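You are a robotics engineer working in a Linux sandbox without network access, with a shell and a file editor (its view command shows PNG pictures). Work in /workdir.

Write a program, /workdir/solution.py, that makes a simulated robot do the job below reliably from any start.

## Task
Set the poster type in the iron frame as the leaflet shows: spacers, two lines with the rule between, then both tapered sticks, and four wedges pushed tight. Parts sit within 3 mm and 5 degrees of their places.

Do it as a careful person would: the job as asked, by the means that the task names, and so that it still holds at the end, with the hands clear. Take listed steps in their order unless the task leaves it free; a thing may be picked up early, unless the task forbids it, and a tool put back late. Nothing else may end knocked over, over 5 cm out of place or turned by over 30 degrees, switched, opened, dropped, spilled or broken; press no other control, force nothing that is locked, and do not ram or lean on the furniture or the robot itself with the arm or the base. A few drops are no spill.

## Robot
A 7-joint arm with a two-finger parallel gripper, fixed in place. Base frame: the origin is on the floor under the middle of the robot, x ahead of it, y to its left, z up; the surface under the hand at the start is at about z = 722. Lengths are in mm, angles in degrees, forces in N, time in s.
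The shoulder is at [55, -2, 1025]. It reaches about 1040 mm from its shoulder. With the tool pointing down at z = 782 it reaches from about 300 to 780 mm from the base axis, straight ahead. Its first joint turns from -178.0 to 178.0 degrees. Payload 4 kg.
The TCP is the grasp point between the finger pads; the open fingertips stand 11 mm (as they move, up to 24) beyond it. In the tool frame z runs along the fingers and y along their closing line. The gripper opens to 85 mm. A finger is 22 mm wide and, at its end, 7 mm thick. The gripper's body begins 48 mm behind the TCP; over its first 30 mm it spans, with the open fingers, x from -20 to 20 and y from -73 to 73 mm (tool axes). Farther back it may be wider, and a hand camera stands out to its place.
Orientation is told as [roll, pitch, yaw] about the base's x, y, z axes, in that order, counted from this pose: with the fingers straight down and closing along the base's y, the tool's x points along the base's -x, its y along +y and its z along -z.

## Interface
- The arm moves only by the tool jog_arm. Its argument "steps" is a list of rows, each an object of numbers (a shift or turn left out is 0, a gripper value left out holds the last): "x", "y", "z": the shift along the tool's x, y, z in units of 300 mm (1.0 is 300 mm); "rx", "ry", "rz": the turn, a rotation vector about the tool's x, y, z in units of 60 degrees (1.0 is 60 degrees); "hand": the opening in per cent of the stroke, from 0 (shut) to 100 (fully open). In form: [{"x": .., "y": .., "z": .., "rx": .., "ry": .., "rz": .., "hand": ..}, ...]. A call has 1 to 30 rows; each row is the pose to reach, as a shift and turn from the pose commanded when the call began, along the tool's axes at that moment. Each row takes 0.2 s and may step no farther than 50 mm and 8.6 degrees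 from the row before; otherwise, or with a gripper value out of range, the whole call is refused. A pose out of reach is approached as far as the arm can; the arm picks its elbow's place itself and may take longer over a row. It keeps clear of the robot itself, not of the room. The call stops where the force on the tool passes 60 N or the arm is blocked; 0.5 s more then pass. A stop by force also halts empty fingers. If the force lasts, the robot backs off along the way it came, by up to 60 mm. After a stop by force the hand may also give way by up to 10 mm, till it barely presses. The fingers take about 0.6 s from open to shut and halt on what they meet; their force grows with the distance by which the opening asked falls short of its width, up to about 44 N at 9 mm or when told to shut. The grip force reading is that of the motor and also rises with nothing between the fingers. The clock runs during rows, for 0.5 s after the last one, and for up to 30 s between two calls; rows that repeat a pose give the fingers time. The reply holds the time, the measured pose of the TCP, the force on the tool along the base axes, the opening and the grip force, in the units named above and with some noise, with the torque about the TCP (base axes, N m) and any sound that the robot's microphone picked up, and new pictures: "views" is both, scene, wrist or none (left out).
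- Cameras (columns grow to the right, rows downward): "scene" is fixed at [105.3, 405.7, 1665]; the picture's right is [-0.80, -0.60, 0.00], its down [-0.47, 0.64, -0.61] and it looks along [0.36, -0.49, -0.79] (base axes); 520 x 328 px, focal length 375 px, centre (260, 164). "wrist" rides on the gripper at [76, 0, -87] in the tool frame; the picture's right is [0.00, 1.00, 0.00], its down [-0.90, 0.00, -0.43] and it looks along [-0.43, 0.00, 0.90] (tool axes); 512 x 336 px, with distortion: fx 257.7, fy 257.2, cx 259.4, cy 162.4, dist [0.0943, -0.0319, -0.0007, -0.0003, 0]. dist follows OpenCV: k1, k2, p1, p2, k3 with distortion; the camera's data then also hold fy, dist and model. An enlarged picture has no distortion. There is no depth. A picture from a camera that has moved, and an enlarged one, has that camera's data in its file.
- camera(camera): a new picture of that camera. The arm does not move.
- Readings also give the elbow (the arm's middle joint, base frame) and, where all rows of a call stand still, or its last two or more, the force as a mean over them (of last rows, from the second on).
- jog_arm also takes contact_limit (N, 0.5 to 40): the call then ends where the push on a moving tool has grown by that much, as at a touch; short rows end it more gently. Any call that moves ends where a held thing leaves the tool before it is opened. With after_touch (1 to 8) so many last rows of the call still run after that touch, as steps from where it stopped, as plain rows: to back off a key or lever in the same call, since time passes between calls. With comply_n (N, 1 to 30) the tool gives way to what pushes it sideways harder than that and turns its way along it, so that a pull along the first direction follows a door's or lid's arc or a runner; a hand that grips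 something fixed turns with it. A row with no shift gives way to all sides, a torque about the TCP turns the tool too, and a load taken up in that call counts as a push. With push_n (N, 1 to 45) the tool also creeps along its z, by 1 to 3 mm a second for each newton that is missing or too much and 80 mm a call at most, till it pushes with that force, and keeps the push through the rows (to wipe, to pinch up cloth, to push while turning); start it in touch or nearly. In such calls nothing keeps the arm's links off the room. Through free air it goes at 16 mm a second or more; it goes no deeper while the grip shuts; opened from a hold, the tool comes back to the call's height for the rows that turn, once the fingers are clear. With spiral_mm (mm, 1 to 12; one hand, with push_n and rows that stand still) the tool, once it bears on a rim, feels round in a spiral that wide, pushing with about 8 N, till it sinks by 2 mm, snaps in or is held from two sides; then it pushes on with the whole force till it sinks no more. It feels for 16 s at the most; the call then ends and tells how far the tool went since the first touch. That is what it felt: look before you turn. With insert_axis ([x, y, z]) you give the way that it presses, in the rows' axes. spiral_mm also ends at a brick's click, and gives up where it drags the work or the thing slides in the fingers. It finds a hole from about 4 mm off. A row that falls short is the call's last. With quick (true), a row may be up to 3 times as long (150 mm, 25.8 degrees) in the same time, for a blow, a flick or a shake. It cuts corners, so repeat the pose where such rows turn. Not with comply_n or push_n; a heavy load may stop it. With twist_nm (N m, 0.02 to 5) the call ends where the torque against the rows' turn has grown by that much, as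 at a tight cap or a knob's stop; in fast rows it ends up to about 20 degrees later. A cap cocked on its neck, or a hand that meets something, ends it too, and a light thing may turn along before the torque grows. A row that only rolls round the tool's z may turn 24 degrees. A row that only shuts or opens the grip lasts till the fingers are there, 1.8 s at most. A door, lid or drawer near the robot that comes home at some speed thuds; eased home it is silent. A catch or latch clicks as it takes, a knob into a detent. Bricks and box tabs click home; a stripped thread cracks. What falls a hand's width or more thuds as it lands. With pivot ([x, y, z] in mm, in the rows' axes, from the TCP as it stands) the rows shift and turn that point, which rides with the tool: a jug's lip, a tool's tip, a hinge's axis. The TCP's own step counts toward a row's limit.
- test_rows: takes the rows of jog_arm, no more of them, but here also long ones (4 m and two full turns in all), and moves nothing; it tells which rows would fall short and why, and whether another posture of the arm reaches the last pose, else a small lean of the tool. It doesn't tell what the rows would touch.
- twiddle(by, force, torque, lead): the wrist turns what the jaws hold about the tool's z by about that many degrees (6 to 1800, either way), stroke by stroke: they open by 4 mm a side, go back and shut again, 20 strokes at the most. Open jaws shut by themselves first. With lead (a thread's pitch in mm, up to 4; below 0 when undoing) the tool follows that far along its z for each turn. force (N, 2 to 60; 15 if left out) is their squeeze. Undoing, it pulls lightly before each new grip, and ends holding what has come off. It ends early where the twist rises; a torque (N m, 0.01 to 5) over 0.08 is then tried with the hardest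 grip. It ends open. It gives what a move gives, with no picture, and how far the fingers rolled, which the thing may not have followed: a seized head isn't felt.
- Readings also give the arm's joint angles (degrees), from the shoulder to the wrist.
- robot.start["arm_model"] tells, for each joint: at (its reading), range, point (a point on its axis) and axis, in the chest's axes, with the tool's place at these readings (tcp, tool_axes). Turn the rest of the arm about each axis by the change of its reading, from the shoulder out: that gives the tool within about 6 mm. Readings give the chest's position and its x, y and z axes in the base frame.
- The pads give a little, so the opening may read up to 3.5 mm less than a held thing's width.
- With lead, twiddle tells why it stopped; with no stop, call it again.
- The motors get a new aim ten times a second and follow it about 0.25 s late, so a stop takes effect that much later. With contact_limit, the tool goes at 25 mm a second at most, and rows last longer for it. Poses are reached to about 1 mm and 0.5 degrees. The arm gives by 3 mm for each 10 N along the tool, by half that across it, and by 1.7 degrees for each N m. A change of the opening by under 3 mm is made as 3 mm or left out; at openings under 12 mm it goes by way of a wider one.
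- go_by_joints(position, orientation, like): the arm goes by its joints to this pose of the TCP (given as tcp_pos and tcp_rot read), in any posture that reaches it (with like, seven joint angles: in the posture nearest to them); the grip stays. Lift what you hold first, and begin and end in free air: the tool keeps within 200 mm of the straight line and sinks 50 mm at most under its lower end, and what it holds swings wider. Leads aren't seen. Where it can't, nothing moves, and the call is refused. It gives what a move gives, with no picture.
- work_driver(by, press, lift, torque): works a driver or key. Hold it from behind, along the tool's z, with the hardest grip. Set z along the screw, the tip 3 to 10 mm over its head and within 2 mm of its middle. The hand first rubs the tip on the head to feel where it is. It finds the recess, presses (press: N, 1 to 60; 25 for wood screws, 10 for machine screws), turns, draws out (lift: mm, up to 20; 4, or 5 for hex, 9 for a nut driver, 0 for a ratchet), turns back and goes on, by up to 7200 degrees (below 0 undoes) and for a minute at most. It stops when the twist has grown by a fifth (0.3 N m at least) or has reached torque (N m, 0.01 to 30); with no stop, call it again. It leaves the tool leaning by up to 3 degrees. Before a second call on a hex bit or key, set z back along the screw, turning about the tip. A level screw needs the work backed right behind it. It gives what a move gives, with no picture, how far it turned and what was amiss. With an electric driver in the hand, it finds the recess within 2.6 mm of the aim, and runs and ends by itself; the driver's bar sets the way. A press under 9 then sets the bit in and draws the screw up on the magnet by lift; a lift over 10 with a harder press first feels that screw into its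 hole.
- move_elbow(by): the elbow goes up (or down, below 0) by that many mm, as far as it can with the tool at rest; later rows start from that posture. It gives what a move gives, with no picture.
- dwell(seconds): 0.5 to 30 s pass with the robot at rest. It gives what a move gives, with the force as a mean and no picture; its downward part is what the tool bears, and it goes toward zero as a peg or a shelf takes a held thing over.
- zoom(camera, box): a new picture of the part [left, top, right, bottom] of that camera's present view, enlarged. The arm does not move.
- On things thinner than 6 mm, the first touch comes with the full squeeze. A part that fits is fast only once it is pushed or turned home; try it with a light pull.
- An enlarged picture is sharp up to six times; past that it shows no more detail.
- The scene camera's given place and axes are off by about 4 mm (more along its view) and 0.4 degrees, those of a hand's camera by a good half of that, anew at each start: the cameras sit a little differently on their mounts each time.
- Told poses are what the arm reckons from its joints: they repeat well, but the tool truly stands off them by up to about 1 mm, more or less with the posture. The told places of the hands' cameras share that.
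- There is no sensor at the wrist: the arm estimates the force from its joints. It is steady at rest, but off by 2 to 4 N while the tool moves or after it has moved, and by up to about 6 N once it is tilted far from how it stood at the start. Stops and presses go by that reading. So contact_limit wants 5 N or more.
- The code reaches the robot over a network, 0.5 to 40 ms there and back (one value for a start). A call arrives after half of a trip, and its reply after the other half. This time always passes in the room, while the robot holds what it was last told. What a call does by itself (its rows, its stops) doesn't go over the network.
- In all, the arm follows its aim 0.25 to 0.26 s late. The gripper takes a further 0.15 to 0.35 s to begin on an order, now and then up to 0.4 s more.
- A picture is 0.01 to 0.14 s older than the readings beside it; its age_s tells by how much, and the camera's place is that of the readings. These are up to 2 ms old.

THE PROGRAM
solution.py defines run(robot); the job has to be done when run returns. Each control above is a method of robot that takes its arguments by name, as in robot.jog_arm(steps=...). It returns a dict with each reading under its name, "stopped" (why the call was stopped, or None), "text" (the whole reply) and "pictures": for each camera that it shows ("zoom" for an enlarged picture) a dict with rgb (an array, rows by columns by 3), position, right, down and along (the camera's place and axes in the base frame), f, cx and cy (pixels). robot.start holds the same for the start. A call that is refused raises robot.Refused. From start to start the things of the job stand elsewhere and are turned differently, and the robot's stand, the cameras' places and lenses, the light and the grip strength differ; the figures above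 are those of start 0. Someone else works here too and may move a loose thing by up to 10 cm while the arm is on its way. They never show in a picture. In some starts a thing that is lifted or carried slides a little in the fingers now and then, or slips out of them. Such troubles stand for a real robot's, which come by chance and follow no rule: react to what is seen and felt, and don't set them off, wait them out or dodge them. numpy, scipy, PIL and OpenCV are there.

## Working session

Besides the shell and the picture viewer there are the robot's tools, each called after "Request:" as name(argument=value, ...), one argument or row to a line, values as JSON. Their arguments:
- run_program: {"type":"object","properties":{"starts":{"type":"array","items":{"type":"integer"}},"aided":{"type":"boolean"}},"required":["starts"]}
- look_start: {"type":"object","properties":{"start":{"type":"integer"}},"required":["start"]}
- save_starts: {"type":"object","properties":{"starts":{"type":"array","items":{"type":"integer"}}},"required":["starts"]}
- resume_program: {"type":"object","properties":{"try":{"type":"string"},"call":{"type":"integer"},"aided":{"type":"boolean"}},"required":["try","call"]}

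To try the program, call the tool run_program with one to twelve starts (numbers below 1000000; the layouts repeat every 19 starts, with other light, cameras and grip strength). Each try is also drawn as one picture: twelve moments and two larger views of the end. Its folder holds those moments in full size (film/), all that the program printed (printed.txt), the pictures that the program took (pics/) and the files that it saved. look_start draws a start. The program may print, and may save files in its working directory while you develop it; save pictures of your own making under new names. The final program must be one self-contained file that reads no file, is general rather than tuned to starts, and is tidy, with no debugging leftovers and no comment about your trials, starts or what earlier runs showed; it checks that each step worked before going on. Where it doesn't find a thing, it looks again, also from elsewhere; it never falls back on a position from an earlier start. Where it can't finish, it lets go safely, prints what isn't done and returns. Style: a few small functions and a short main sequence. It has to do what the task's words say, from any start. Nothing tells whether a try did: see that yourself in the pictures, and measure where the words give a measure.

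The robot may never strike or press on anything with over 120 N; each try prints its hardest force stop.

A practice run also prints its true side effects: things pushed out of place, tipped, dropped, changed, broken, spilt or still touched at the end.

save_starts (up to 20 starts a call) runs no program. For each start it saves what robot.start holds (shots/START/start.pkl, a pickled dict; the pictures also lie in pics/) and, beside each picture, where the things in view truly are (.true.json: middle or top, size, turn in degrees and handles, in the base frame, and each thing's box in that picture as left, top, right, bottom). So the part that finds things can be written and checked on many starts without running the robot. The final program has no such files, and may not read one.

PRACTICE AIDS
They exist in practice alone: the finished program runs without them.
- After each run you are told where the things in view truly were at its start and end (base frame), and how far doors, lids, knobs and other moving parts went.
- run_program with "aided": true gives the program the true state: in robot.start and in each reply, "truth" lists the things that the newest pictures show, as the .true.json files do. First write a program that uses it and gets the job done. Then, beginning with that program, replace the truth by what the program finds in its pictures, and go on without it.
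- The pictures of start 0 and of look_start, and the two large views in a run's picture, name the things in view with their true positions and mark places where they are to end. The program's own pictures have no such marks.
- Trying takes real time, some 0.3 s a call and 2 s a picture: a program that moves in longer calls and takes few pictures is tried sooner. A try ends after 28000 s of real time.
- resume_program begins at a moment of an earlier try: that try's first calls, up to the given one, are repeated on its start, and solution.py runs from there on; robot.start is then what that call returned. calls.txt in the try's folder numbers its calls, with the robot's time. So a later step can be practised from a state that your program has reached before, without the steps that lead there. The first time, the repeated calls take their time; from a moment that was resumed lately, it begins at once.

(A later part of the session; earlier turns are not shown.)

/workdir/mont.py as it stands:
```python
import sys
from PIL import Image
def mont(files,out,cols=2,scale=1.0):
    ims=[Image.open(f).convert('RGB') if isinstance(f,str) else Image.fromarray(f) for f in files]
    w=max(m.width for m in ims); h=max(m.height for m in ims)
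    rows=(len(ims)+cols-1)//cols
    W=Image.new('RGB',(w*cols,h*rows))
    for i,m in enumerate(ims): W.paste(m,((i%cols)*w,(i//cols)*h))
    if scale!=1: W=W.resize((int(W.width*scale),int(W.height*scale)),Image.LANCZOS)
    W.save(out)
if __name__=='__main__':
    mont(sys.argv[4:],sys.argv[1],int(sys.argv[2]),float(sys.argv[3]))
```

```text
start 6: the program ran to its end; ended at 91 s after 37 calls; force stops 0; side effects: none; picture: runs/009_start6/film.png
truly, at the start (base frame, mm): long spacer middle [709.0, 242.0, 731.0], turned -57.0 degrees; short spacer middle [265.0, 284.0, 731.0], turned 124.0 degrees; letter c block middle [194.0, 505.0, 734.0], turned 168.0 degrees; letter l block middle [7.0, 553.0, 734.0], turned -16.0 degrees; letter a block middle [147.0, 386.0, 734.0], turned -103.0 degrees; letter y block middle [88.0, 505.0, 734.0], turned 151.0 degrees; ampersand block middle [322.0, 545.0, 734.0], turned -134.0 degrees; letter i block middle [375.0, 682.0, 734.0], turned 132.0 degrees; letter n block middle [177.0, 663.0, 734.0], turned -140.0 degrees; letter k block middle [269.0, 629.0, 734.0], turned -36.0 degrees; brass rule middle [658.0, 198.0, 734.0], turned -46.0 degrees; tapered stick middle [641.0, 147.0, 731.0], turned -39.0 degrees; tapered stick middle [558.0, 134.0, 731.0], turned 132.0 degrees; wide wedge middle [339.0, 147.0, 731.0], turned -122.0 degrees; wide wedge middle [518.0, 81.0, 731.0], turned 23.0 degrees; narrow wedge middle [488.0, -9.0, 731.0], turned 22.0 degrees
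truly, at the end (base frame, mm): long spacer middle [709.0, 242.0, 731.0], turned -57.0 degrees; short spacer middle [265.0, 284.0, 731.0], turned 124.0 degrees; letter c block middle [194.0, 505.0, 734.0], turned 168.0 degrees; letter l block middle [7.0, 553.0, 734.0], turned -16.0 degrees; letter a block middle [147.0, 386.0, 734.0], turned -103.0 degrees; letter y block middle [88.0, 505.0, 734.0], turned 151.0 degrees; ampersand block middle [322.0, 545.0, 734.0], turned -134.0 degrees; letter i block middle [375.0, 682.0, 734.0], turned 132.0 degrees; letter n block middle [177.0, 663.0, 734.0], turned -140.0 degrees; letter k block middle [269.0, 629.0, 734.0], turned -36.0 degrees; brass rule middle [658.0, 198.0, 734.0], turned -46.0 degrees; tapered stick middle [641.0, 147.0, 731.0], turned -39.0 degrees; tapered stick middle [558.0, 134.0, 731.0], turned 132.0 degrees; wide wedge middle [339.0, 147.0, 731.0], turned -122.0 degrees; wide wedge middle [518.0, 81.0, 731.0], turned 23.0 degrees; narrow wedge middle [488.0, -9.0, 731.0], turned 22.0 degrees
4.8] [72.4, 38.8, 51.0, 71.0, -29.5, 83.3, -69.8] [148.0, 253.1, 1350.0] None []
over [273.3, 543.7, 999.6] [0.1, 0.0, 135.2] [89.0, 45.3, 49.3, 57.7, -32.6, 89.2, -94.0] [73.0, 302.0, 1317.1] None []
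over [142.2, 673.8, 999.8] [-0.2, 0.0, 134.8] [84.0, 65.8, 44.3, 2.4, -43.5, 112.3, -127.4] [107.1, 383.0, 1192.9] None ['out of reach, approached as far as the arm can']
letter n block [176.7, 662.5, 814.6] [-0.1, -0.1, -140.0] [92.1, 65.2, 38.4, 46.1, -35.4, 77.2, -24.8] [52.2, 383.9, 1198.1] None []
letter k block [269.4, 629.1, 816.6] [0.2, -0.1, -36.1] [78.4, 60.9, 19.1, 49.8, -17.4, 71.3, 80.7] [140.1, 360.0, 1227.1] None []
ampersand block [321.8, 545.6, 815.0] [-0.1, 0.1, -134.0] [82.8, 56.6, 40.3, 68.9, -36.1, 66.5, 4.4] [110.9, 349.9, 1253.0] None []
letter c block [193.4, 504.9, 815.5] [0.1, 0.0, 167.8] [104.6, 52.5, 53.3, 89.7, -46.1, 62.0, -51.4] [-17.1, 328.0, 1277.1] None []
letter y block [87.9, 505.5, 815.0] [0.2, 0.2, -29.3] [94.6, 41.5, 12.8, 92.7, -11.8, 46.9, 73.8] [43.2, 279.0, 1338.9] None []
letter l block [6.5, 552.7, 814.5] [-0.2, -0.1, -16.1] [101.4, 46.7, 10.7, 80.8, -9.7, 53.6, 75.7] [5.1, 302.0, 1311.9] None []
letter a block [148.3, 386.3, 814.7] [-0.3, 0.0, -102.7] [99.9, 34.1, 32.9, 115.2, -29.5, 39.0, 29.3] [25.0, 236.0, 1371.1] None []
short spacer [265.0, 283.7, 816.2] [0.2, -0.1, -56.0] [68.2, 27.9, 18.7, 123.4, -16.7, 30.9, 86.9] [139.1, 181.9, 1396.0] None []
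wide wedge [338.0, 147.6, 815.5] [0.0, 0.0, 147.9] [70.8, 35.9, 60.7, 130.6, -50.0, 41.8, -6.0] [151.0, 233.9, 1362.9] None []
wide wedge [518.5, 80.5, 814.9] [0.1, 0.2, 113.2] [47.4, 52.5, 64.0, 102.2, -53.6, 61.9, -30.4] [294.9, 242.1, 1276.0] None []
tapered stick [558.5, 134.1, 814.6] [0.2, -0.1, 131.7] [47.0, 54.4, 58.6, 91.1, -50.2, 64.4, -23.9] [301.9, 247.0, 1265.0] None []
tapered stick [640.3, 147.2, 815.7] [0.1, 0.0, 141.0] [39.1, 61.0, 56.2, 70.8, -49.5, 72.6, -22.7] [352.9, 226.8, 1224.0] None []
brass rule [658.0, 198.5, 815.1] [-0.1, 0.0, 134.4] [40.2, 64.2, 56.3, 61.8, -50.4, 76.4, -36.9] [356.0, 239.8, 1203.0] None []
long spacer [709.5, 241.4, 815.5] [-0.1, 0.0, 122.6] [34.7, 72.3, 59.4, 37.8, -55.3, 86.7, -60.2] [395.9, 222.1, 1148.0] None []
narrow wedge [487.8, -9.8, 814.8] [-0.4, -0.2, 112.3] [38.7, 50.0, 65.7, 110.0, -55.0, 59.0, -15.2] [320.0, 195.9, 1291.0] None []
letter i block [390.6, 589.5, 1008.1] [0.2, 0.1, -74.5] [61.3, 65.2, 30.8, 2.2, -30.2, 112.6, 45.4] [249.0, 332.9, 1197.9] None ['out of reach, approached as far as the arm can']

start 7: the program ran to its end; ended at 83 s after 39 calls; force stops 0; side effects: none; picture: runs/009_start7/film.png
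truly, at the start (base frame, mm): long spacer middle [605.0, -351.0, 731.0], turned -89.0 degrees; short spacer middle [331.0, 12.0, 731.0], turned -54.0 degrees; letter c block middle [516.0, 172.0, 734.0], turned -143.0 degrees; letter l block middle [530.0, 374.0, 734.0], turned -89.0 degrees; letter a block middle [365.0, 290.0, 734.0], turned -174.0 degrees; letter y block middle [430.0, 211.0, 734.0], turned -121.0 degrees; ampersand block middle [676.0, 206.0, 734.0], turned 134.0 degrees; letter i block middle [744.0, 340.0, 734.0], turned 37.0 degrees; letter n block middle [296.0, 157.0, 734.0], turned -23.0 degrees; letter k block middle [671.0, 288.0, 734.0], turned 42.0 degrees; brass rule middle [557.0, -304.0, 734.0], turned -96.0 degrees; tapered stick middle [510.0, -315.0, 731.0], turned -88.0 degrees; tapered stick middle [449.0, -342.0, 731.0], turned 83.0 degrees; wide wedge middle [329.0, -200.0, 731.0], turned 3.0 degrees; wide wedge middle [347.0, -289.0, 731.0], turned -18.0 degrees; narrow wedge middle [312.0, -359.0, 731.0], turned 18.0 degrees
truly, at the end (base frame, mm): long spacer middle [605.0, -351.0, 731.0], turned -89.0 degrees; short spacer middle [331.0, 12.0, 731.0], turned -54.0 degrees; letter c block middle [516.0, 172.0, 734.0], turned -143.0 degrees; letter l block middle [530.0, 374.0, 734.0], turned -89.0 degrees; letter a block middle [365.0, 290.0, 734.0], turned -174.0 degrees; letter y block middle [430.0, 211.0, 734.0], turned -121.0 degrees; letter n block middle [296.0, 157.0, 734.0], turned -23.0 degrees; brass rule middle [557.0, -304.0, 734.0], turned -96.0 degrees; tapered stick middle [510.0, -315.0, 731.0], turned -88.0 degrees; tapered stick middle [449.0, -342.0, 731.0], turned 83.0 degrees; wide wedge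 middle [329.0, -200.0, 731.0], turned 3.0 degrees; wide wedge middle [347.0, -289.0, 731.0], turned -18.0 degrees; narrow wedge middle [312.0, -359.0, 731.0], turned 18.0 degrees; narrow wedge middle [372.0, -432.0, 731.0], turned -31.0 degrees; ink tin middle [872.0, -473.0, 748.0], turned -81.0 degrees; leaflet middle [774.0, -79.0, 855.0], turned -80.0 degrees

over [525.0, -35.8, 1000.9] [0.2, 0.0, 89.8] [1.9, 23.7, 9.6, 85.0, -4.0, 71.8, -82.0] [230.1, 0.0, 1410.2] None []
over [523.6, 183.4, 1000.5] [-0.2, -0.1, 89.8] [25.3, 27.6, 6.3, 78.6, -3.1, 73.7, -109.0] [239.0, 79.1, 1397.1] None []
over [523.2, 404.2, 1001.0] [0.1, -0.1, 90.1] [43.1, 45.5, 5.9, 46.2, -4.4, 88.4, -128.7] [282.9, 201.1, 1319.1] None []
letter l block [529.0, 373.6, 815.0] [-0.2, 0.2, -89.3] [24.9, 55.3, -28.8, 68.4, 26.2, 62.5, 35.7] [375.0, 139.0, 1267.0] None []
letter k block [671.9, 288.6, 815.2] [0.1, -0.1, -137.7] [19.7, 64.5, -17.7, 43.0, 16.6, 74.4, 10.1] [418.8, 122.0, 1208.0] None []
ampersand block [677.7, 205.5, 1010.8] [-0.1, 0.0, -45.9] [9.2, 59.4, -52.4, 25.6, 44.6, 103.5, 104.2] [415.9, 49.9, 1243.0] None []
letter i block [704.7, 266.9, 951.0] [0.3, 0.0, -90.5] [22.4, 71.7, -45.7, 1.1, 45.6, 107.3, 66.3] [430.9, 145.1, 1160.9] None ['out of reach, approached as far as the arm can']
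letter c block [515.9, 171.5, 815.8] [-0.5, 0.0, -142.9] [-4.2, 47.1, -40.7, 94.9, 36.5, 52.2, -13.5] [364.0, -28.9, 1314.0] None []
letter y block [429.1, 211.8, 814.0] [0.3, -0.1, -121.0] [0.3, 43.4, -45.5, 107.6, 42.1, 47.4, -9.3] [346.1, -6.0, 1334.0] None []
letter a block [365.6, 289.1, 816.0] [0.0, 0.0, -173.9] [21.9, 37.9, -31.4, 108.6, 28.8, 41.6, -63.9] [300.1, 90.0, 1358.9] None []
letter n block [295.5, 157.2, 814.4] [-0.2, 0.1, 156.7] [16.0, 24.5, -22.3, 134.2, 22.4, 24.3, -80.3] [226.8, 42.2, 1409.0] None []
short spacer [331.5, 11.7, 815.6] [0.1, 0.0, 126.1] [-11.0, 22.7, -16.7, 136.0, 16.7, 23.2, -73.8] [217.0, -36.1, 1413.9] None []
wide wedge [329.4, -199.4, 814.4] [0.1, 0.0, 92.9] [-44.6, 27.1, -10.5, 125.1, 10.2, 28.6, -60.9] [191.9, -138.0, 1399.8] None []
wide wedge [347.7, -289.3, 814.8] [0.1, 0.1, 72.4] [-48.3, 32.6, -4.3, 111.8, 4.2, 35.8, -66.3] [206.0, -173.1, 1379.8] None []
narrow wedge [311.5, -358.2, 814.8] [-0.1, -0.1, 107.7] [-65.8, 36.3, -15.5, 105.8, 14.1, 39.8, -30.1] [157.2, -227.9, 1365.0] None []
tapered stick [450.1, -341.7, 815.0] [0.0, -0.2, 83.3] [-46.5, 43.1, -8.3, 89.0, 7.3, 48.5, -61.2] [254.0, -212.1, 1333.0] None []
tapered stick [509.5, -315.5, 815.0] [0.0, 0.1, 92.0] [-40.5, 46.3, -9.4, 82.1, 8.7, 52.2, -59.4] [286.9, -201.1, 1315.9] None []
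brass rule [557.4, -303.4, 815.0] [0.0, 0.0, 83.8] [-34.9, 49.9, -6.6, 73.7, 6.1, 56.7, -68.9] [320.9, -188.0, 1296.1] None []
long spacer [604.0, -352.1, 815.3] [0.0, 0.1, 90.8] [-35.9, 58.6, -7.5, 54.3, 7.1, 67.4, -59.9] [347.0, -214.8, 1244.0] None []

start 27: the program ran to its end; ended at 82 s after 36 calls; force stops 0; side effects: none; picture: runs/009_start27/film.png
truly, at the start (base frame, mm): long spacer middle [689.0, 245.0, 731.0], turned -43.0 degrees; short spacer middle [209.0, 391.0, 731.0], turned -58.0 degrees; letter c block middle [252.0, 647.0, 734.0], turned -23.0 degrees; letter l block middle [342.0, 601.0, 734.0], turned -143.0 degrees; letter a block middle [214.0, 289.0, 734.0], turned -87.0 degrees; letter y block middle [202.0, 546.0, 734.0], turned 167.0 degrees; ampersand block middle [-9.0, 634.0, 734.0], turned -131.0 degrees; letter i block middle [147.0, 774.0, 734.0], turned 7.0 degrees; letter n block middle [87.0, 555.0, 734.0], turned -170.0 degrees; letter k block middle [80.0, 428.0, 734.0], turned -166.0 degrees; brass rule middle [613.0, 239.0, 734.0], turned -41.0 degrees; tapered stick middle [583.0, 209.0, 731.0], turned -43.0 degrees; tapered stick middle [548.0, 138.0, 731.0], turned 135.0 degrees; wide wedge middle [308.0, 191.0, 731.0], turned 179.0 degrees; wide wedge middle [409.0, 149.0, 731.0], turned 54.0 degrees; narrow wedge middle [460.0, 20.0, 731.0], turned 35.0 degrees
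truly, at the end (base frame, mm): long spacer middle [689.0, 245.0, 731.0], turned -43.0 degrees; letter c block middle [252.0, 647.0, 734.0], turned -23.0 degrees; letter l block middle [342.0, 601.0, 734.0], turned -143.0 degrees; letter a block middle [214.0, 289.0, 734.0], turned -87.0 degrees; letter y block middle [202.0, 546.0, 734.0], turned 167.0 degrees; letter i block middle [147.0, 774.0, 734.0], turned 7.0 degrees; letter k block middle [80.0, 428.0, 734.0], turned -166.0 degrees; brass rule middle [613.0, 239.0, 734.0], turned -41.0 degrees; tapered stick middle [583.0, 209.0, 731.0], turned -43.0 degrees; tapered stick middle [548.0, 138.0, 731.0], turned 135.0 degrees; wide wedge middle [308.0, 191.0, 731.0], turned 179.0 degrees; wide wedge middle [409.0, 149.0, 731.0], turned 54.0 degrees; narrow wedge middle [460.0, 20.0, 731.0], turned 35.0 degrees; narrow wedge middle [627.0, 53.0, 731.0], turned -107.0 degrees
, 37.5, 50.3, 72.7, -28.4, 82.4, -75.9] [117.9, 254.1, 1356.0] None []
over [225.0, 574.5, 999.9] [0.1, -0.2, 135.1] [92.4, 46.9, 47.8, 53.4, -33.0, 90.8, -100.8] [55.0, 310.9, 1309.0] None []
over [124.0, 676.2, 1000.6] [-0.4, 0.0, 134.9] [85.6, 65.9, 43.0, 2.0, -42.0, 112.4, -129.0] [97.1, 384.2, 1193.0] None ['out of reach, approached as far as the arm can']
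letter i block [126.3, 684.6, 981.1] [-0.4, -0.3, 141.3] [85.3, 67.5, 45.6, 2.0, -45.0, 110.6, -122.5] [98.9, 389.1, 1181.9] None ['out of reach, approached as far as the arm can']
letter c block [252.1, 646.8, 814.3] [0.0, -0.2, -23.1] [85.8, 65.7, 39.3, 45.4, -36.0, 77.7, 98.5] [95.1, 383.9, 1193.9] None []
letter l block [342.0, 600.7, 815.0] [-0.1, -0.3, -143.2] [82.7, 68.1, 56.4, 49.8, -51.6, 81.6, -5.8] [117.9, 388.0, 1177.1] None []
letter y block [201.1, 545.8, 814.7] [-0.4, 0.2, 167.0] [106.9, 62.5, 66.9, 80.7, -58.0, 73.9, -49.4] [-40.9, 362.0, 1213.8] None []
letter n block [87.6, 555.1, 815.1] [0.1, -0.2, -169.9] [109.5, 52.0, 42.5, 81.7, -37.6, 61.1, -49.5] [-45.1, 316.8, 1280.9] None []
ampersand block [-9.3, 633.3, 814.5] [0.3, -0.2, -130.9] [108.2, 58.8, 29.6, 58.3, -26.8, 69.1, -32.3] [-47.1, 345.1, 1240.1] None []
letter k block [80.1, 428.1, 814.4] [-0.4, 0.1, -166.4] [103.9, 35.3, 24.3, 109.3, -22.1, 39.6, -52.8] [7.0, 240.1, 1367.0] None []
short spacer [208.8, 392.0, 814.7] [0.0, -0.1, -57.8] [63.8, 33.8, -7.5, 109.6, 7.0, 37.1, 46.6] [168.0, 207.0, 1375.0] None []
letter a block [214.0, 288.5, 815.4] [0.0, 0.1, -87.1] [61.1, 25.7, -0.7, 126.9, 0.6, 27.3, 30.6] [153.0, 157.0, 1404.0] None []
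wide wedge [309.0, 191.3, 815.1] [-0.2, -0.1, -90.9] [37.2, 24.8, 0.0, 129.1, 0.0, 26.4, 51.8] [203.9, 102.0, 1407.1] None []
wide wedge [408.7, 150.1, 815.2] [-0.1, 0.2, 144.0] [48.0, 32.9, 34.6, 118.5, -30.4, 37.3, -28.9] [220.0, 168.0, 1376.0] None []
tapered stick [548.3, 138.2, 814.4] [0.1, -0.2, 135.0] [37.8, 45.7, 37.1, 92.6, -32.7, 53.2, -33.8] [303.9, 180.9, 1316.1] None []
tapered stick [582.3, 208.8, 815.4] [0.4, 0.3, 137.1] [41.2, 51.1, 36.4, 79.7, -31.8, 59.8, -41.8] [313.1, 212.1, 1285.8] None []
brass rule [612.7, 238.8, 814.4] [-0.3, 0.0, 138.9] [40.0, 55.0, 35.4, 70.0, -32.0, 64.2, -43.9] [330.2, 218.1, 1263.1] None []
long spacer [689.3, 244.4, 815.0] [0.0, 0.0, 137.2] [32.2, 64.9, 34.9, 45.3, -32.2, 76.7, -50.4] [387.1, 199.1, 1200.0] None []
narrow wedge [459.2, 21.1, 815.8] [-0.1, -0.3, 124.9] [30.1, 36.0, 39.5, 114.6, -34.6, 41.8, -24.1] [280.0, 120.0, 1363.1] None []

start 10: the program ran to its end; ended at 81 s after 34 calls; force stops 0; side effects: none; picture: runs/009_start10/film.png
truly, at the start (base frame, mm): long spacer middle [816.0, 219.0, 731.0], turned -13.0 degrees; short spacer middle [226.0, 368.0, 731.0], turned -44.0 degrees; letter c block middle [324.0, 623.0, 734.0], turned 134.0 degrees; letter l block middle [340.0, 194.0, 734.0], turned -82.0 degrees; letter a block middle [168.0, 698.0, 734.0], turned 89.0 degrees; letter y block middle [289.0, 448.0, 734.0], turned -82.0 degrees; ampersand block middle [145.0, 500.0, 734.0], turned 5.0 degrees; letter i block middle [217.0, 252.0, 734.0], turned -152.0 degrees; letter n block middle [458.0, 88.0, 734.0], turned 152.0 degrees; letter k block middle [372.0, 418.0, 734.0], turned -138.0 degrees; brass rule middle [725.0, 154.0, 734.0], turned -45.0 degrees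; tapered stick middle [704.0, 97.0, 731.0], turned -47.0 degrees; tapered stick middle [645.0, 49.0, 731.0], turned 142.0 degrees; wide wedge middle [544.0, 54.0, 731.0], turned 52.0 degrees; wide wedge middle [496.0, -5.0, 731.0], turned 42.0 degrees; narrow wedge middle [587.0, -38.0, 731.0], turned 27.0 degrees
truly, at the end (base frame, mm): long spacer middle [816.0, 219.0, 731.0], turned -13.0 degrees; short spacer middle [226.0, 368.0, 731.0], turned -44.0 degrees; letter c block middle [324.0, 623.0, 734.0], turned 134.0 degrees; letter l block middle [340.0, 194.0, 734.0], turned -82.0 degrees; letter a block middle [168.0, 698.0, 734.0], turned 89.0 degrees; letter y block middle [289.0, 448.0, 734.0], turned -82.0 degrees; ampersand block middle [145.0, 500.0, 734.0], turned 5.0 degrees; letter i block middle [217.0, 252.0, 734.0], turned -152.0 degrees; letter n block middle [458.0, 88.0, 734.0], turned 152.0 degrees; letter k block middle [372.0, 418.0, 734.0], turned -138.0 degrees; brass rule middle [725.0, 154.0, 734.0], turned -45.0 degrees; tapered stick middle [704.0, 97.0, 731.0], turned -47.0 degrees; tapered stick middle [645.0, 49.0, 731.0], turned 142.0 degrees; wide wedge middle [544.0, 54.0, 731.0], turned 52.0 degrees; wide wedge middle [496.0, -5.0, 731.0], turned 42.0 degrees; narrow wedge middle [587.0, -38.0, 731.0], turned 27.0 degrees
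1] None []
over [500.9, 303.3, 1001.0] [0.3, -0.2, 135.2] [48.3, 34.1, 25.9, 69.9, -14.5, 79.4, -68.4] [223.0, 173.9, 1372.0] None []
over [345.3, 459.9, 999.6] [-0.1, 0.0, 134.9] [71.5, 34.6, 25.2, 69.1, -14.2, 79.1, -92.7] [142.0, 226.9, 1370.0] None []
over [190.0, 614.6, 1000.5] [-0.1, 0.0, 134.9] [85.5, 48.5, 22.7, 41.8, -16.7, 91.7, -115.6] [90.7, 316.0, 1301.8] None []
letter a block [168.9, 698.2, 814.9] [-0.2, 0.0, -91.1] [82.1, 69.9, 5.4, 28.2, -5.3, 82.1, 9.3] [120.2, 391.1, 1169.0] None []
letter c block [324.3, 622.7, 815.9] [0.4, -0.2, -46.0] [66.0, 63.0, -3.4, 44.0, 3.6, 72.8, 65.5] [217.9, 340.1, 1215.9] None []
letter y block [288.1, 447.8, 815.6] [-0.1, 0.1, -82.3] [65.5, 40.9, 4.4, 92.9, -4.1, 46.3, 38.3] [179.2, 248.9, 1342.8] None []
letter k block [372.6, 418.6, 815.3] [0.1, -0.1, -137.9] [64.7, 43.8, 19.3, 88.9, -17.1, 50.4, 2.7] [189.9, 261.9, 1327.0] None []
short spacer [225.9, 367.1, 814.8] [0.2, -0.2, -43.6] [61.0, 32.2, -6.5, 113.0, 6.4, 35.0, 64.6] [173.0, 193.1, 1381.2] None []
letter i block [216.2, 252.9, 815.4] [-0.2, -0.4, -152.2] [76.2, 24.4, 23.9, 132.6, -22.5, 26.9, -6.1] [108.2, 170.0, 1407.0] None []
letter l block [340.3, 193.1, 814.9] [0.1, -0.2, -81.9] [35.8, 26.8, 1.7, 124.6, -1.2, 28.7, 64.8] [217.1, 107.1, 1399.9] None []
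letter n block [457.6, 88.3, 815.0] [-0.2, -0.2, 151.7] [37.4, 35.9, 36.5, 113.3, -32.4, 41.2, -9.3] [262.0, 145.9, 1364.0] None []
wide wedge [543.7, 54.1, 815.3] [0.2, 0.2, 142.1] [30.9, 44.2, 39.7, 97.4, -34.4, 51.3, -14.9] [317.9, 145.9, 1324.1] None []
wide wedge [496.1, -5.3, 815.5] [-0.4, 0.0, 131.9] [26.4, 39.7, 41.3, 108.1, -36.4, 45.9, -13.4] [307.0, 114.9, 1346.0] None []
narrow wedge [587.3, -38.0, 813.9] [0.4, -0.1, 117.2] [21.0, 50.4, 45.1, 87.8, -39.3, 59.1, -28.1] [368.0, 111.0, 1290.1] None []
tapered stick [645.0, 49.7, 815.1] [-0.1, 0.1, 141.8] [23.8, 54.1, 38.7, 73.9, -34.5, 63.4, -19.9] [376.9, 132.1, 1268.0] None []
tapered stick [703.5, 96.9, 814.9] [-0.1, 0.2, 133.1] [23.4, 62.1, 39.8, 54.8, -36.2, 73.2, -37.2] [406.2, 141.9, 1218.0] None []
brass rule [725.6, 154.5, 815.3] [0.2, -0.2, 134.9] [24.5, 67.5, 40.7, 41.0, -37.6, 80.5, -44.0] [417.8, 155.8, 1182.1] None []
long spacer [766.3, 183.8, 815.0] [-0.2, 0.2, 150.0] [15.4, 80.8, 39.6, 2.4, -39.4, 97.1, -43.8] [463.2, 104.0, 1088.0] None ['out of reach, approached as far as the arm can']
ampersand block [145.3, 501.0, 815.8] [0.1, 0.0, -175.0] [101.3, 45.1, 35.1, 92.5, -30.7, 52.6, -50.0] [7.9, 295.9, 1319.1] None []

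start 11: the program ran to its end; ended at 82 s after 36 calls; force stops 0; side effects: none; picture: runs/009_start11/film.png
truly, at the start (base frame, mm): long spacer middle [624.0, -409.0, 731.0], turned -91.0 degrees; short spacer middle [382.0, 123.0, 731.0], turned -100.0 degrees; letter c block middle [515.0, 376.0, 734.0], turned 89.0 degrees; letter l block middle [657.0, 231.0, 734.0], turned -44.0 degrees; letter a block middle [643.0, 326.0, 734.0], turned -166.0 degrees; letter y block middle [455.0, 99.0, 734.0], turned 171.0 degrees; ampersand block middle [310.0, 107.0, 734.0], turned -103.0 degrees; letter i block middle [443.0, 299.0, 734.0], turned -39.0 degrees; letter n block middle [361.0, 258.0, 734.0], turned 173.0 degrees; letter k block middle [542.0, 149.0, 734.0], turned -161.0 degrees; brass rule middle [569.0, -410.0, 734.0], turned -85.0 degrees; tapered stick middle [509.0, -393.0, 731.0], turned -89.0 degrees; tapered stick middle [453.0, -352.0, 731.0], turned 88.0 degrees; wide wedge middle [305.0, -292.0, 731.0], turned -15.0 degrees; wide wedge middle [392.0, -296.0, 731.0], turned -32.0 degrees; narrow wedge middle [383.0, -383.0, 731.0], turned 2.0 degrees
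truly, at the end (base frame, mm): long spacer middle [624.0, -409.0, 731.0], turned -91.0 degrees; short spacer middle [382.0, 123.0, 731.0], turned -100.0 degrees; letter l block middle [657.0, 231.0, 734.0], turned -44.0 degrees; letter a block middle [643.0, 326.0, 734.0], turned -166.0 degrees; ampersand block middle [310.0, 107.0, 734.0], turned -103.0 degrees; letter n block middle [361.0, 258.0, 734.0], turned 173.0 degrees; brass rule middle [569.0, -410.0, 734.0], turned -85.0 degrees; tapered stick middle [509.0, -393.0, 731.0], turned -89.0 degrees; tapered stick middle [453.0, -352.0, 731.0], turned 88.0 degrees; wide wedge middle [305.0, -292.0, 731.0], turned -15.0 degrees; wide wedge middle [392.0, -296.0, 731.0], turned -32.0 degrees; narrow wedge middle [383.0, -383.0, 731.0], turned 2.0 degrees; narrow wedge middle [389.0, -495.0, 731.0], turned 151.0 degrees
-8.8, 78.8, -50.4] [274.1, -107.0, 1371.0] None []
over [515.3, -80.7, 1000.4] [-0.1, 0.0, 90.3] [-1.1, 23.0, 13.3, 86.3, -5.5, 71.2, -74.5] [226.0, -9.0, 1410.8] None []
over [516.0, 140.3, 999.9] [0.0, 0.0, 90.2] [22.9, 25.0, 9.2, 83.2, -4.1, 72.2, -103.2] [226.0, 65.0, 1406.0] None []
over [517.2, 359.7, 1000.7] [0.0, 0.0, 89.6] [41.7, 39.8, 7.9, 57.2, -5.1, 83.3, -125.3] [265.1, 175.0, 1348.1] None []
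letter c block [514.0, 376.4, 815.1] [0.1, 0.1, -91.2] [25.9, 53.9, -28.2, 71.3, 25.9, 60.8, 32.1] [367.2, 142.0, 1275.1] None []
letter i block [443.5, 298.7, 815.8] [0.0, -0.1, 141.0] [40.1, 39.3, 3.8, 96.5, -3.5, 44.3, -73.7] [266.9, 167.9, 1350.0] None []
letter n block [360.6, 257.6, 814.7] [0.2, 0.0, 173.2] [37.0, 31.6, -4.8, 114.1, 4.7, 34.6, -51.9] [239.0, 128.0, 1383.0] None []
short spacer [382.6, 123.1, 815.2] [0.1, 0.2, -100.1] [-2.6, 31.3, -31.4, 122.9, 29.6, 33.0, 29.6] [274.9, -16.0, 1386.0] None []
ampersand block [309.8, 107.1, 814.9] [-0.2, -0.3, -103.1] [-0.2, 25.1, -29.9, 135.4, 29.4, 25.8, 22.7] [236.1, -7.0, 1407.0] None []
letter y block [455.0, 99.3, 815.4] [-0.1, -0.2, 171.0] [9.4, 32.6, -6.2, 111.9, 5.4, 35.9, -28.0] [284.1, 31.8, 1379.0] None []
letter k block [542.6, 149.2, 815.2] [0.1, 0.1, -161.0] [9.0, 42.2, -13.1, 92.1, 12.1, 47.0, -8.1] [339.1, 38.8, 1338.0] None []
letter l block [656.2, 231.8, 815.1] [-0.1, -0.1, 136.1] [22.7, 56.9, 4.1, 57.5, -3.9, 65.7, -62.9] [387.1, 131.0, 1254.1] None []
letter a block [643.0, 325.6, 815.1] [0.3, 0.0, -165.9] [26.7, 61.9, -7.3, 46.8, 7.0, 71.6, -18.2] [394.0, 162.1, 1222.8] None []
wide wedge [391.2, -295.6, 812.4] [0.2, -0.3, 58.0] [-26.9, 37.0, 22.4, 105.6, -20.5, 41.7, -61.2] [285.0, -121.0, 1358.8] None []
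tapered stick [452.6, -352.8, 815.3] [0.1, 0.0, 87.9] [-33.1, 43.9, 15.0, 87.6, -13.3, 50.4, -39.4] [302.1, -164.9, 1327.1] None []
tapered stick [509.7, -392.6, 815.2] [0.0, 0.2, 90.8] [-33.9, 51.5, 14.7, 70.5, -13.1, 59.5, -39.3] [330.9, -188.9, 1285.0] None []
brass rule [569.0, -409.3, 815.7] [0.0, 0.1, 95.4] [-33.5, 59.2, 13.9, 53.1, -12.7, 68.9, -39.2] [359.1, -204.6, 1239.0] None []
long spacer [623.5, -409.3, 813.8] [0.0, 0.1, 89.1] [-32.1, 67.4, 15.5, 34.7, -14.5, 79.0, -49.9] [387.2, -211.9, 1185.1] None []
narrow wedge [383.2, -381.3, 815.9] [-0.3, -0.1, 91.8] [-41.5, 40.9, 13.6, 94.0, -12.6, 46.6, -27.6] [262.9, -187.1, 1342.0] None []
wide wedge [305.0, -291.8, 815.4] [0.1, -0.1, 74.9] [-36.8, 30.7, 18.4, 117.5, -16.5, 34.4, -38.6] [230.0, -134.0, 1385.9] None []

start 33: the program ran to its end; ended at 76 s after 35 calls; force stops 0; side effects: none; picture: runs/009_start33/film.png
truly, at the start (base frame, mm): long spacer middle [767.0, 248.0, 731.0], turned -39.0 degrees; short spacer middle [250.0, 501.0, 731.0], turned -44.0 degrees; letter c block middle [117.0, 675.0, 734.0], turned -91.0 degrees; letter l block middle [376.0, 174.0, 734.0], turned -128.0 degrees; letter a block middle [403.0, 538.0, 734.0], turned 128.0 degrees; letter y block middle [355.0, 704.0, 734.0], turned -30.0 degrees; ampersand block middle [195.0, 612.0, 734.0], turned -142.0 degrees; letter i block middle [306.0, 804.0, 734.0], turned -19.0 degrees; letter n block middle [291.0, 291.0, 734.0], turned -68.0 degrees; letter k block middle [173.0, 420.0, 734.0], turned -137.0 degrees; brass rule middle [727.0, 220.0, 734.0], turned -35.0 degrees; tapered stick middle [693.0, 174.0, 731.0], turned -49.0 degrees; tapered stick middle [653.0, 107.0, 731.0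], turned 141.0 degrees; wide wedge middle [515.0, 116.0, 731.0], turned 55.0 degrees; wide wedge middle [554.0, 69.0, 731.0], turned 56.0 degrees; narrow wedge middle [553.0, -10.0, 731.0], turned 55.0 degrees
truly, at the end (base frame, mm): long spacer middle [767.0, 248.0, 731.0], turned -39.0 degrees; short spacer middle [250.0, 501.0, 731.0], turned -44.0 degrees; letter c block middle [117.0, 675.0, 734.0], turned -91.0 degrees; letter l block middle [376.0, 174.0, 734.0], turned -128.0 degrees; letter a block middle [403.0, 538.0, 734.0], turned 128.0 degrees; letter y block middle [355.0, 704.0, 734.0], turned -30.0 degrees; ampersand block middle [195.0, 612.0, 734.0], turned -142.0 degrees; letter i block middle [306.0, 804.0, 734.0], turned -19.0 degrees; letter n block middle [291.0, 291.0, 734.0], turned -68.0 degrees; letter k block middle [173.0, 420.0, 734.0], turned -137.0 degrees; brass rule middle [727.0, 220.0, 734.0], turned -35.0 degrees; tapered stick middle [693.0, 174.0, 731.0], turned -49.0 degrees; tapered stick middle [653.0, 107.0, 731.0], turned 141.0 degrees; wide wedge middle [515.0, 116.0, 731.0], turned 55.0 degrees; wide wedge middle [554.0, 69.0, 731.0], turned 56.0 degrees; narrow wedge middle [553.0, -10.0, 731.0], turned 55.0 degrees
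 [345.4, 543.6, 999.7] [-0.4, 0.0, 135.0] [63.2, 45.0, 2.5, 47.3, -1.7, 87.4, -106.3] [199.0, 263.1, 1322.1] None []
over [233.1, 655.2, 999.2] [0.1, 0.1, 135.0] [75.2, 66.2, 5.1, 2.2, -5.0, 111.6, -120.0] [163.9, 370.9, 1194.2] None ['out of reach, approached as far as the arm can']
ampersand block [193.5, 611.9, 814.8] [-0.3, -0.2, -142.2] [76.3, 55.2, -2.4, 61.5, 1.8, 63.2, -40.7] [147.0, 334.0, 1265.2] None []
letter c block [117.1, 675.3, 814.6] [0.2, -0.4, -90.8] [81.4, 64.5, -12.2, 41.8, 11.6, 74.9, -0.7] [121.9, 374.0, 1207.0] None []
short spacer [249.8, 500.1, 814.0] [0.3, 0.5, -44.1] [54.6, 47.1, -25.0, 85.5, 22.7, 52.0, 49.4] [242.2, 246.0, 1313.0] None []
letter k block [173.0, 420.4, 815.6] [0.2, 0.1, -137.0] [74.8, 34.7, -0.1, 106.7, 0.5, 38.6, -32.3] [128.1, 230.0, 1371.2] None []
letter n block [291.1, 290.9, 814.8] [0.0, 0.0, -68.2] [35.7, 31.5, -21.4, 118.3, 20.1, 33.7, 40.7] [240.0, 123.0, 1385.0] None []
letter l block [376.2, 174.2, 814.9] [-0.1, -0.1, -127.6] [23.7, 28.8, -6.5, 120.5, 5.9, 31.1, 17.9] [247.0, 76.1, 1394.0] None []
wide wedge [514.6, 115.7, 815.3] [0.2, 0.0, 144.7] [26.6, 38.5, 18.9, 100.3, -16.7, 44.1, -34.7] [299.1, 112.8, 1352.9] None []
wide wedge [554.8, 68.9, 814.8] [0.2, 0.1, 146.2] [19.3, 41.4, 18.2, 94.1, -16.0, 47.1, -28.2] [326.0, 86.9, 1338.9] None []
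narrow wedge [552.3, -10.0, 815.1] [-0.4, -0.1, 144.9] [9.5, 40.5, 17.4, 95.8, -16.2, 46.1, -19.8] [332.0, 39.9, 1343.9] None []
tapered stick [653.3, 107.5, 814.4] [0.3, 0.1, 141.2] [19.6, 52.9, 19.3, 68.7, -17.2, 61.3, -37.9] [378.8, 106.9, 1276.9] None []
tapered stick [693.0, 173.9, 815.0] [0.0, 0.0, 130.8] [23.3, 60.3, 21.6, 52.2, -19.9, 70.5, -54.5] [399.2, 140.0, 1231.0] None []
brass rule [726.8, 220.2, 814.8] [0.0, -0.1, 144.8] [22.5, 68.9, 19.1, 31.3, -18.1, 81.3, -47.8] [426.0, 145.1, 1174.2] None []
long spacer [751.0, 236.3, 815.5] [-0.3, 0.3, 142.7] [19.2, 81.0, 22.9, 2.1, -22.7, 96.7, -55.7] [455.0, 131.0, 1089.1] None ['out of reach, approached as far as the arm can']
letter a block [403.7, 537.9, 815.8] [-0.2, 0.2, -52.3] [53.4, 57.4, -9.2, 57.2, 8.2, 66.1, 65.9] [274.9, 281.0, 1253.1] None []
letter y block [365.0, 662.3, 814.5] [0.2, -0.1, -35.4] [65.1, 81.9, -10.4, 1.1, 10.4, 96.8, 79.3] [240.2, 375.9, 1085.0] None ['out of reach, approached as far as the arm can']
letter i block [363.5, 664.1, 815.3] [0.4, 0.0, -34.9] [65.3, 81.9, -10.4, 1.2, 10.4, 96.6, 79.6] [239.1, 376.1, 1085.0] None ['out of reach, approached as far as the arm can']

start 15: the program ran to its end; ended at 91 s after 37 calls; force stops 0; side effects: none; picture: runs/009_start15/film.png
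truly, at the start (base frame, mm): long spacer middle [606.0, -294.0, 731.0], turned -91.0 degrees; short spacer middle [479.0, 230.0, 731.0], turned -85.0 degrees; letter c block middle [574.0, 375.0, 734.0], turned 172.0 degrees; letter l block middle [671.0, 158.0, 734.0], turned -50.0 degrees; letter a block middle [551.0, 191.0, 734.0], turned -28.0 degrees; letter y block middle [425.0, 492.0, 734.0], turned -101.0 degrees; ampersand block middle [682.0, 377.0, 734.0], turned 56.0 degrees; letter i block middle [371.0, 395.0, 734.0], turned -173.0 degrees; letter n block middle [333.0, 38.0, 734.0], turned -136.0 degrees; letter k block middle [410.0, 310.0, 734.0], turned 54.0 degrees; brass rule middle [555.0, -290.0, 734.0], turned -88.0 degrees; tapered stick middle [513.0, -246.0, 731.0], turned -88.0 degrees; tapered stick middle [449.0, -297.0, 731.0], turned 79.0 degrees; wide wedge middle [291.0, -57.0, 731.0], turned 0.0 degrees; wide wedge middle [323.0, -244.0, 731.0], turned -20.0 degrees; narrow wedge middle [382.0, -250.0, 731.0], turned 92.0 degrees
truly, at the end (base frame, mm): long spacer middle [606.0, -294.0, 731.0], turned -91.0 degrees; short spacer middle [479.0, 230.0, 731.0], turned -85.0 degrees; letter c block middle [574.0, 375.0, 734.0], turned 172.0 degrees; letter l block middle [671.0, 158.0, 734.0], turned -50.0 degrees; letter a block middle [551.0, 191.0, 734.0], turned -28.0 degrees; ampersand block middle [682.0, 377.0, 734.0], turned 56.0 degrees; letter n block middle [333.0, 38.0, 734.0], turned -136.0 degrees; letter k block middle [410.0, 310.0, 734.0], turned 54.0 degrees; brass rule middle [555.0, -290.0, 734.0], turned -88.0 degrees; tapered stick middle [513.0, -246.0, 731.0], turned -88.0 degrees; tapered stick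 middle [449.0, -297.0, 731.0], turned 79.0 degrees; wide wedge middle [291.0, -57.0, 731.0], turned 0.0 degrees; wide wedge middle [323.0, -244.0, 731.0], turned -20.0 degrees; narrow wedge middle [382.0, -250.0, 731.0], turned 92.0 degrees; narrow wedge middle [289.0, -327.0, 731.0], turned -9.0 degrees; leaflet middle [764.0, -129.0, 855.0], turned -96.0 degrees
6.2, 79.3, -45.0] [300.8, 15.0, 1369.9] None []
over [523.9, 19.6, 1000.6] [0.3, -0.1, 90.0] [35.6, 29.5, 53.3, 86.4, -24.0, 76.4, -70.2] [237.0, 117.0, 1388.0] None []
over [523.9, 240.4, 1000.0] [-0.1, 0.0, 90.0] [54.5, 36.7, 50.5, 74.3, -27.8, 81.3, -95.8] [214.9, 203.0, 1359.1] None []
over [524.2, 460.1, 999.8] [-0.1, 0.1, 89.9] [54.9, 56.3, 45.2, 30.1, -36.8, 100.6, -123.7] [269.0, 284.0, 1255.1] None []
letter c block [573.4, 373.8, 814.9] [0.5, -0.2, 171.7] [49.2, 59.0, 32.1, 58.8, -28.8, 69.7, -28.5] [302.2, 270.0, 1238.9] None []
ampersand block [682.3, 377.2, 815.8] [0.2, 0.3, -123.8] [32.6, 78.0, 20.0, 9.3, -19.5, 92.9, 26.8] [410.1, 216.8, 1110.1] None []
letter l block [670.6, 157.4, 1010.6] [0.0, 0.1, -50.0] [18.2, 48.8, 12.6, 38.1, -9.6, 93.7, 119.6] [363.0, 93.9, 1300.9] None []
letter a block [551.7, 190.1, 815.3] [0.1, -0.1, 152.1] [45.1, 49.0, 42.4, 88.4, -37.1, 57.5, -19.9] [291.1, 222.0, 1297.9] None []
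short spacer [478.8, 229.8, 815.3] [0.3, 0.0, -85.0] [35.4, 38.5, 10.3, 98.7, -9.2, 43.3, 74.4] [277.9, 147.9, 1352.9] None []
letter k block [410.3, 310.4, 814.8] [-0.1, -0.1, -126.0] [55.9, 38.9, 22.2, 100.7, -19.9, 44.4, 30.3] [214.1, 216.9, 1350.9] None []
letter i block [371.1, 395.3, 815.3] [0.1, 0.1, -173.1] [73.3, 44.6, 35.6, 93.8, -31.2, 51.8, -18.8] [152.0, 283.9, 1321.9] None []
letter y block [424.9, 491.4, 814.9] [0.0, 0.1, -100.9] [61.2, 53.6, 17.1, 66.4, -15.6, 62.1, 35.6] [229.0, 295.0, 1273.0] None []
letter n block [331.3, 37.9, 815.0] [-0.2, 0.1, -136.1] [25.7, 22.4, 23.2, 136.8, -22.2, 24.1, 60.3] [208.9, 64.9, 1413.0] None []
wide wedge [292.0, -56.5, 815.3] [0.3, 0.3, 89.9] [31.9, 28.3, 61.4, 143.4, -50.0, 32.4, -18.6] [237.8, 101.0, 1391.9] None []
wide wedge [324.2, -244.5, 814.7] [-0.2, 0.1, 70.0] [-1.2, 41.0, 61.5, 122.7, -51.3, 47.7, -14.5] [340.0, -15.1, 1339.1] None []
narrow wedge [381.9, -249.2, 815.2] [-0.3, -0.1, -177.9] [-15.7, 35.0, 32.0, 112.8, -28.3, 40.3, 67.3] [293.1, -72.0, 1366.9] None []
tapered stick [449.6, -296.9, 814.4] [-0.1, 0.1, 79.1] [-4.1, 51.2, 57.4, 97.2, -49.2, 60.1, -22.6] [389.8, -32.2, 1283.8] None []
tapered stick [512.6, -245.4, 816.0] [-0.1, 0.0, 92.0] [1.7, 51.9, 54.0, 91.6, -46.6, 61.3, -22.4] [394.9, 2.0, 1280.2] None []
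brass rule [554.7, -291.0, 814.2] [-0.1, 0.0, 91.9] [-4.5, 57.7, 53.7, 77.6, -47.3, 68.1, -25.5] [417.2, -36.0, 1246.2] None []
long spacer [605.6, -293.8, 815.3] [0.1, -0.2, 89.2] [-6.5, 62.2, 53.1, 64.5, -47.4, 74.1, -35.5] [430.9, -50.1, 1217.1] None []
```

```bash
cd /workdir; head -8 runs/009_start2/printed.txt | cut -c1-150; python3 - <<'E'
import pickle,json,numpy as np
print([ (s,pickle.load(open(f'shots/{s}/start.pkl','rb'))['joint angles']) for s in (2,5,7,8,11,13,15,20)])
for s in range(19):
    t=json.load(open(f'shots/{s}/pics/000_scene.true.json'))['things']
    for q in t:
        x,y,_=q['centre']; r=np.hypot(x-60,y)
        if r>700: print(s,q['name'],round(r),'x-axis off radial',round((q['yaw']-np.degrees(np.arctan2(y,x-60))+90)%180-90))
E
```

```text
high [488.2, 281.3, 1015.3] [0.0, 0.0, -113.6] [175.3, -53.1, 92.8, 74.9, 53.6, 96.8, -5.1] [393.0, -15.0, 1282.0] None ['out of reach, approached as 
low [489.3, 281.9, 1014.6] [0.0, 0.1, -114.2] [175.5, -52.1, 94.8, 74.7, 52.3, 95.6, -4.6] [388.1, -14.0, 1287.9] None ['out of reach, approached as f
low [423.4, 267.8, 828.9] [0.1, 0.1, -134.8] [173.7, -58.1, 107.3, 104.6, 61.3, 67.8, -42.4] [413.9, -25.0, 1251.8] None []
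high [439.7, 296.3, 874.3] [-0.2, 0.3, -111.7] [175.3, -63.5, 95.3, 95.8, 63.9, 82.3, -19.9] [433.9, -18.0, 1218.1] None ['out of reach, approached as
low [440.4, 297.2, 873.5] [-0.2, 0.4, -110.3] [175.3, -64.8, 93.9, 95.7, 65.0, 83.6, -19.2] [438.0, -19.2, 1210.0] None ['out of reach, approached as 
low [607.5, 251.3, 829.6] [0.1, -0.1, -44.9] [174.1, -77.4, 92.8, 69.6, 77.4, 91.7, 71.6] [467.9, -30.1, 1123.1] None []
high [591.9, 266.0, 869.1] [0.2, 0.2, -86.2] [175.4, -73.5, 91.8, 69.5, 74.0, 93.7, 28.6] [460.9, -19.8, 1150.0] None ['out of reach, approached as fa
low [585.6, 270.2, 859.6] [-0.2, 0.4, -117.4] [175.3, -74.4, 91.7, 71.1, 74.5, 93.0, -4.1] [463.1, -21.0, 1144.1] None ['out of reach, approached as f
[(2, [126.2, -50.1, 75.3, 93.2, 48.7, 99.1, 132.1]), (5, [-32.8, 26.4, -73.1, 85.4, 25.2, 86.8, 140.0]), (7, [-24.7, 37.5, -56.0, 81.5, 31.2, 77.3, 147.5]), (8, [-34.4, 37.3, -59.8, 80.7, 32.1, 80.1, 154.4]), (11, [-29.9, 25.2, -64.0, 91.0, 23.0, 78.4, 143.3]), (13, [90.7, 21.9, -0.1, 77.7, 0.0, 80.4, 89.2]), (15, [27.9, 20.2, -15.3, 85.6, 5.5, 74.9, 136.3]), (20, [-14.2, 34.3, -51.5, 84.6, 27.5, 74.3, 140.4])]
0 long spacer 704 x-axis off radial -61
0 ampersand block 717 x-axis off radial 57
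0 letter k block 727 x-axis off radial 36
2 long spacer 768 x-axis off radial -68
2 letter y block 831 x-axis off radial 37
2 letter k block 728 x-axis off radial -35
2 brass rule 703 x-axis off radial -68
2 narrow wedge 711 x-axis off radial 5
3 letter c block 790 x-axis off radial -51
3 letter y block 861 x-axis off radial 27
4 letter i block 717 x-axis off radial 82
4 letter n block 734 x-axis off radial -67
5 letter i block 721 x-axis off radial -81
6 letter i block 751 x-axis off radial 67
7 letter i block 764 x-axis off radial 11
8 letter i block 779 x-axis off radial -77
9 letter i block 717 x-axis off radial -70
9 letter k block 740 x-axis off radial 80
10 long spacer 787 x-axis off radial -29
10 letter a block 706 x-axis off radial 8
12 long spacer 725 x-axis off radial -63
12 letter c block 705 x-axis off radial -6
13 long spacer 707 x-axis off radial -66
13 letter l block 765 x-axis off radial -44
13 letter y block 855 x-axis off radial -54
13 ampersand block 764 x-axis off radial -53
14 long spacer 749 x-axis off radial -58
14 letter y block 763 x-axis off radial 83
14 letter i block 841 x-axis off radial 88
14 brass rule 702 x-axis off radial -53
15 ampersand block 727 x-axis off radial 25
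16 long spacer 732 x-axis off radial -75
16 letter y block 852 x-axis off radial -2
16 ampersand block 800 x-axis off radial 70
17 letter y block 804 x-axis off radial 56
17 ampersand block 732 x-axis off radial 58
18 long spacer 715 x-axis off radial -86
18 letter i block 880 x-axis off radial -23
18 letter n block 781 x-axis off radial -46
```

```bash
cd /workdir; python3 - <<'E'
import pickle,numpy as np
from mont import mont
ims=[]
for s in (20,5,6,7,27,10,11,33,15):
    k=pickle.load(open(f'runs/009_start{s}/keep.pkl','rb'))['keep']
    o=[r['pictures']['wrist']['rgb'] for t,r in k if t=='over']
    ims.append(o[0] if s in(20,6,27,11,15) else o[3])
mont(ims,'v/a.png',3)
E
```

```text
(no output)
```

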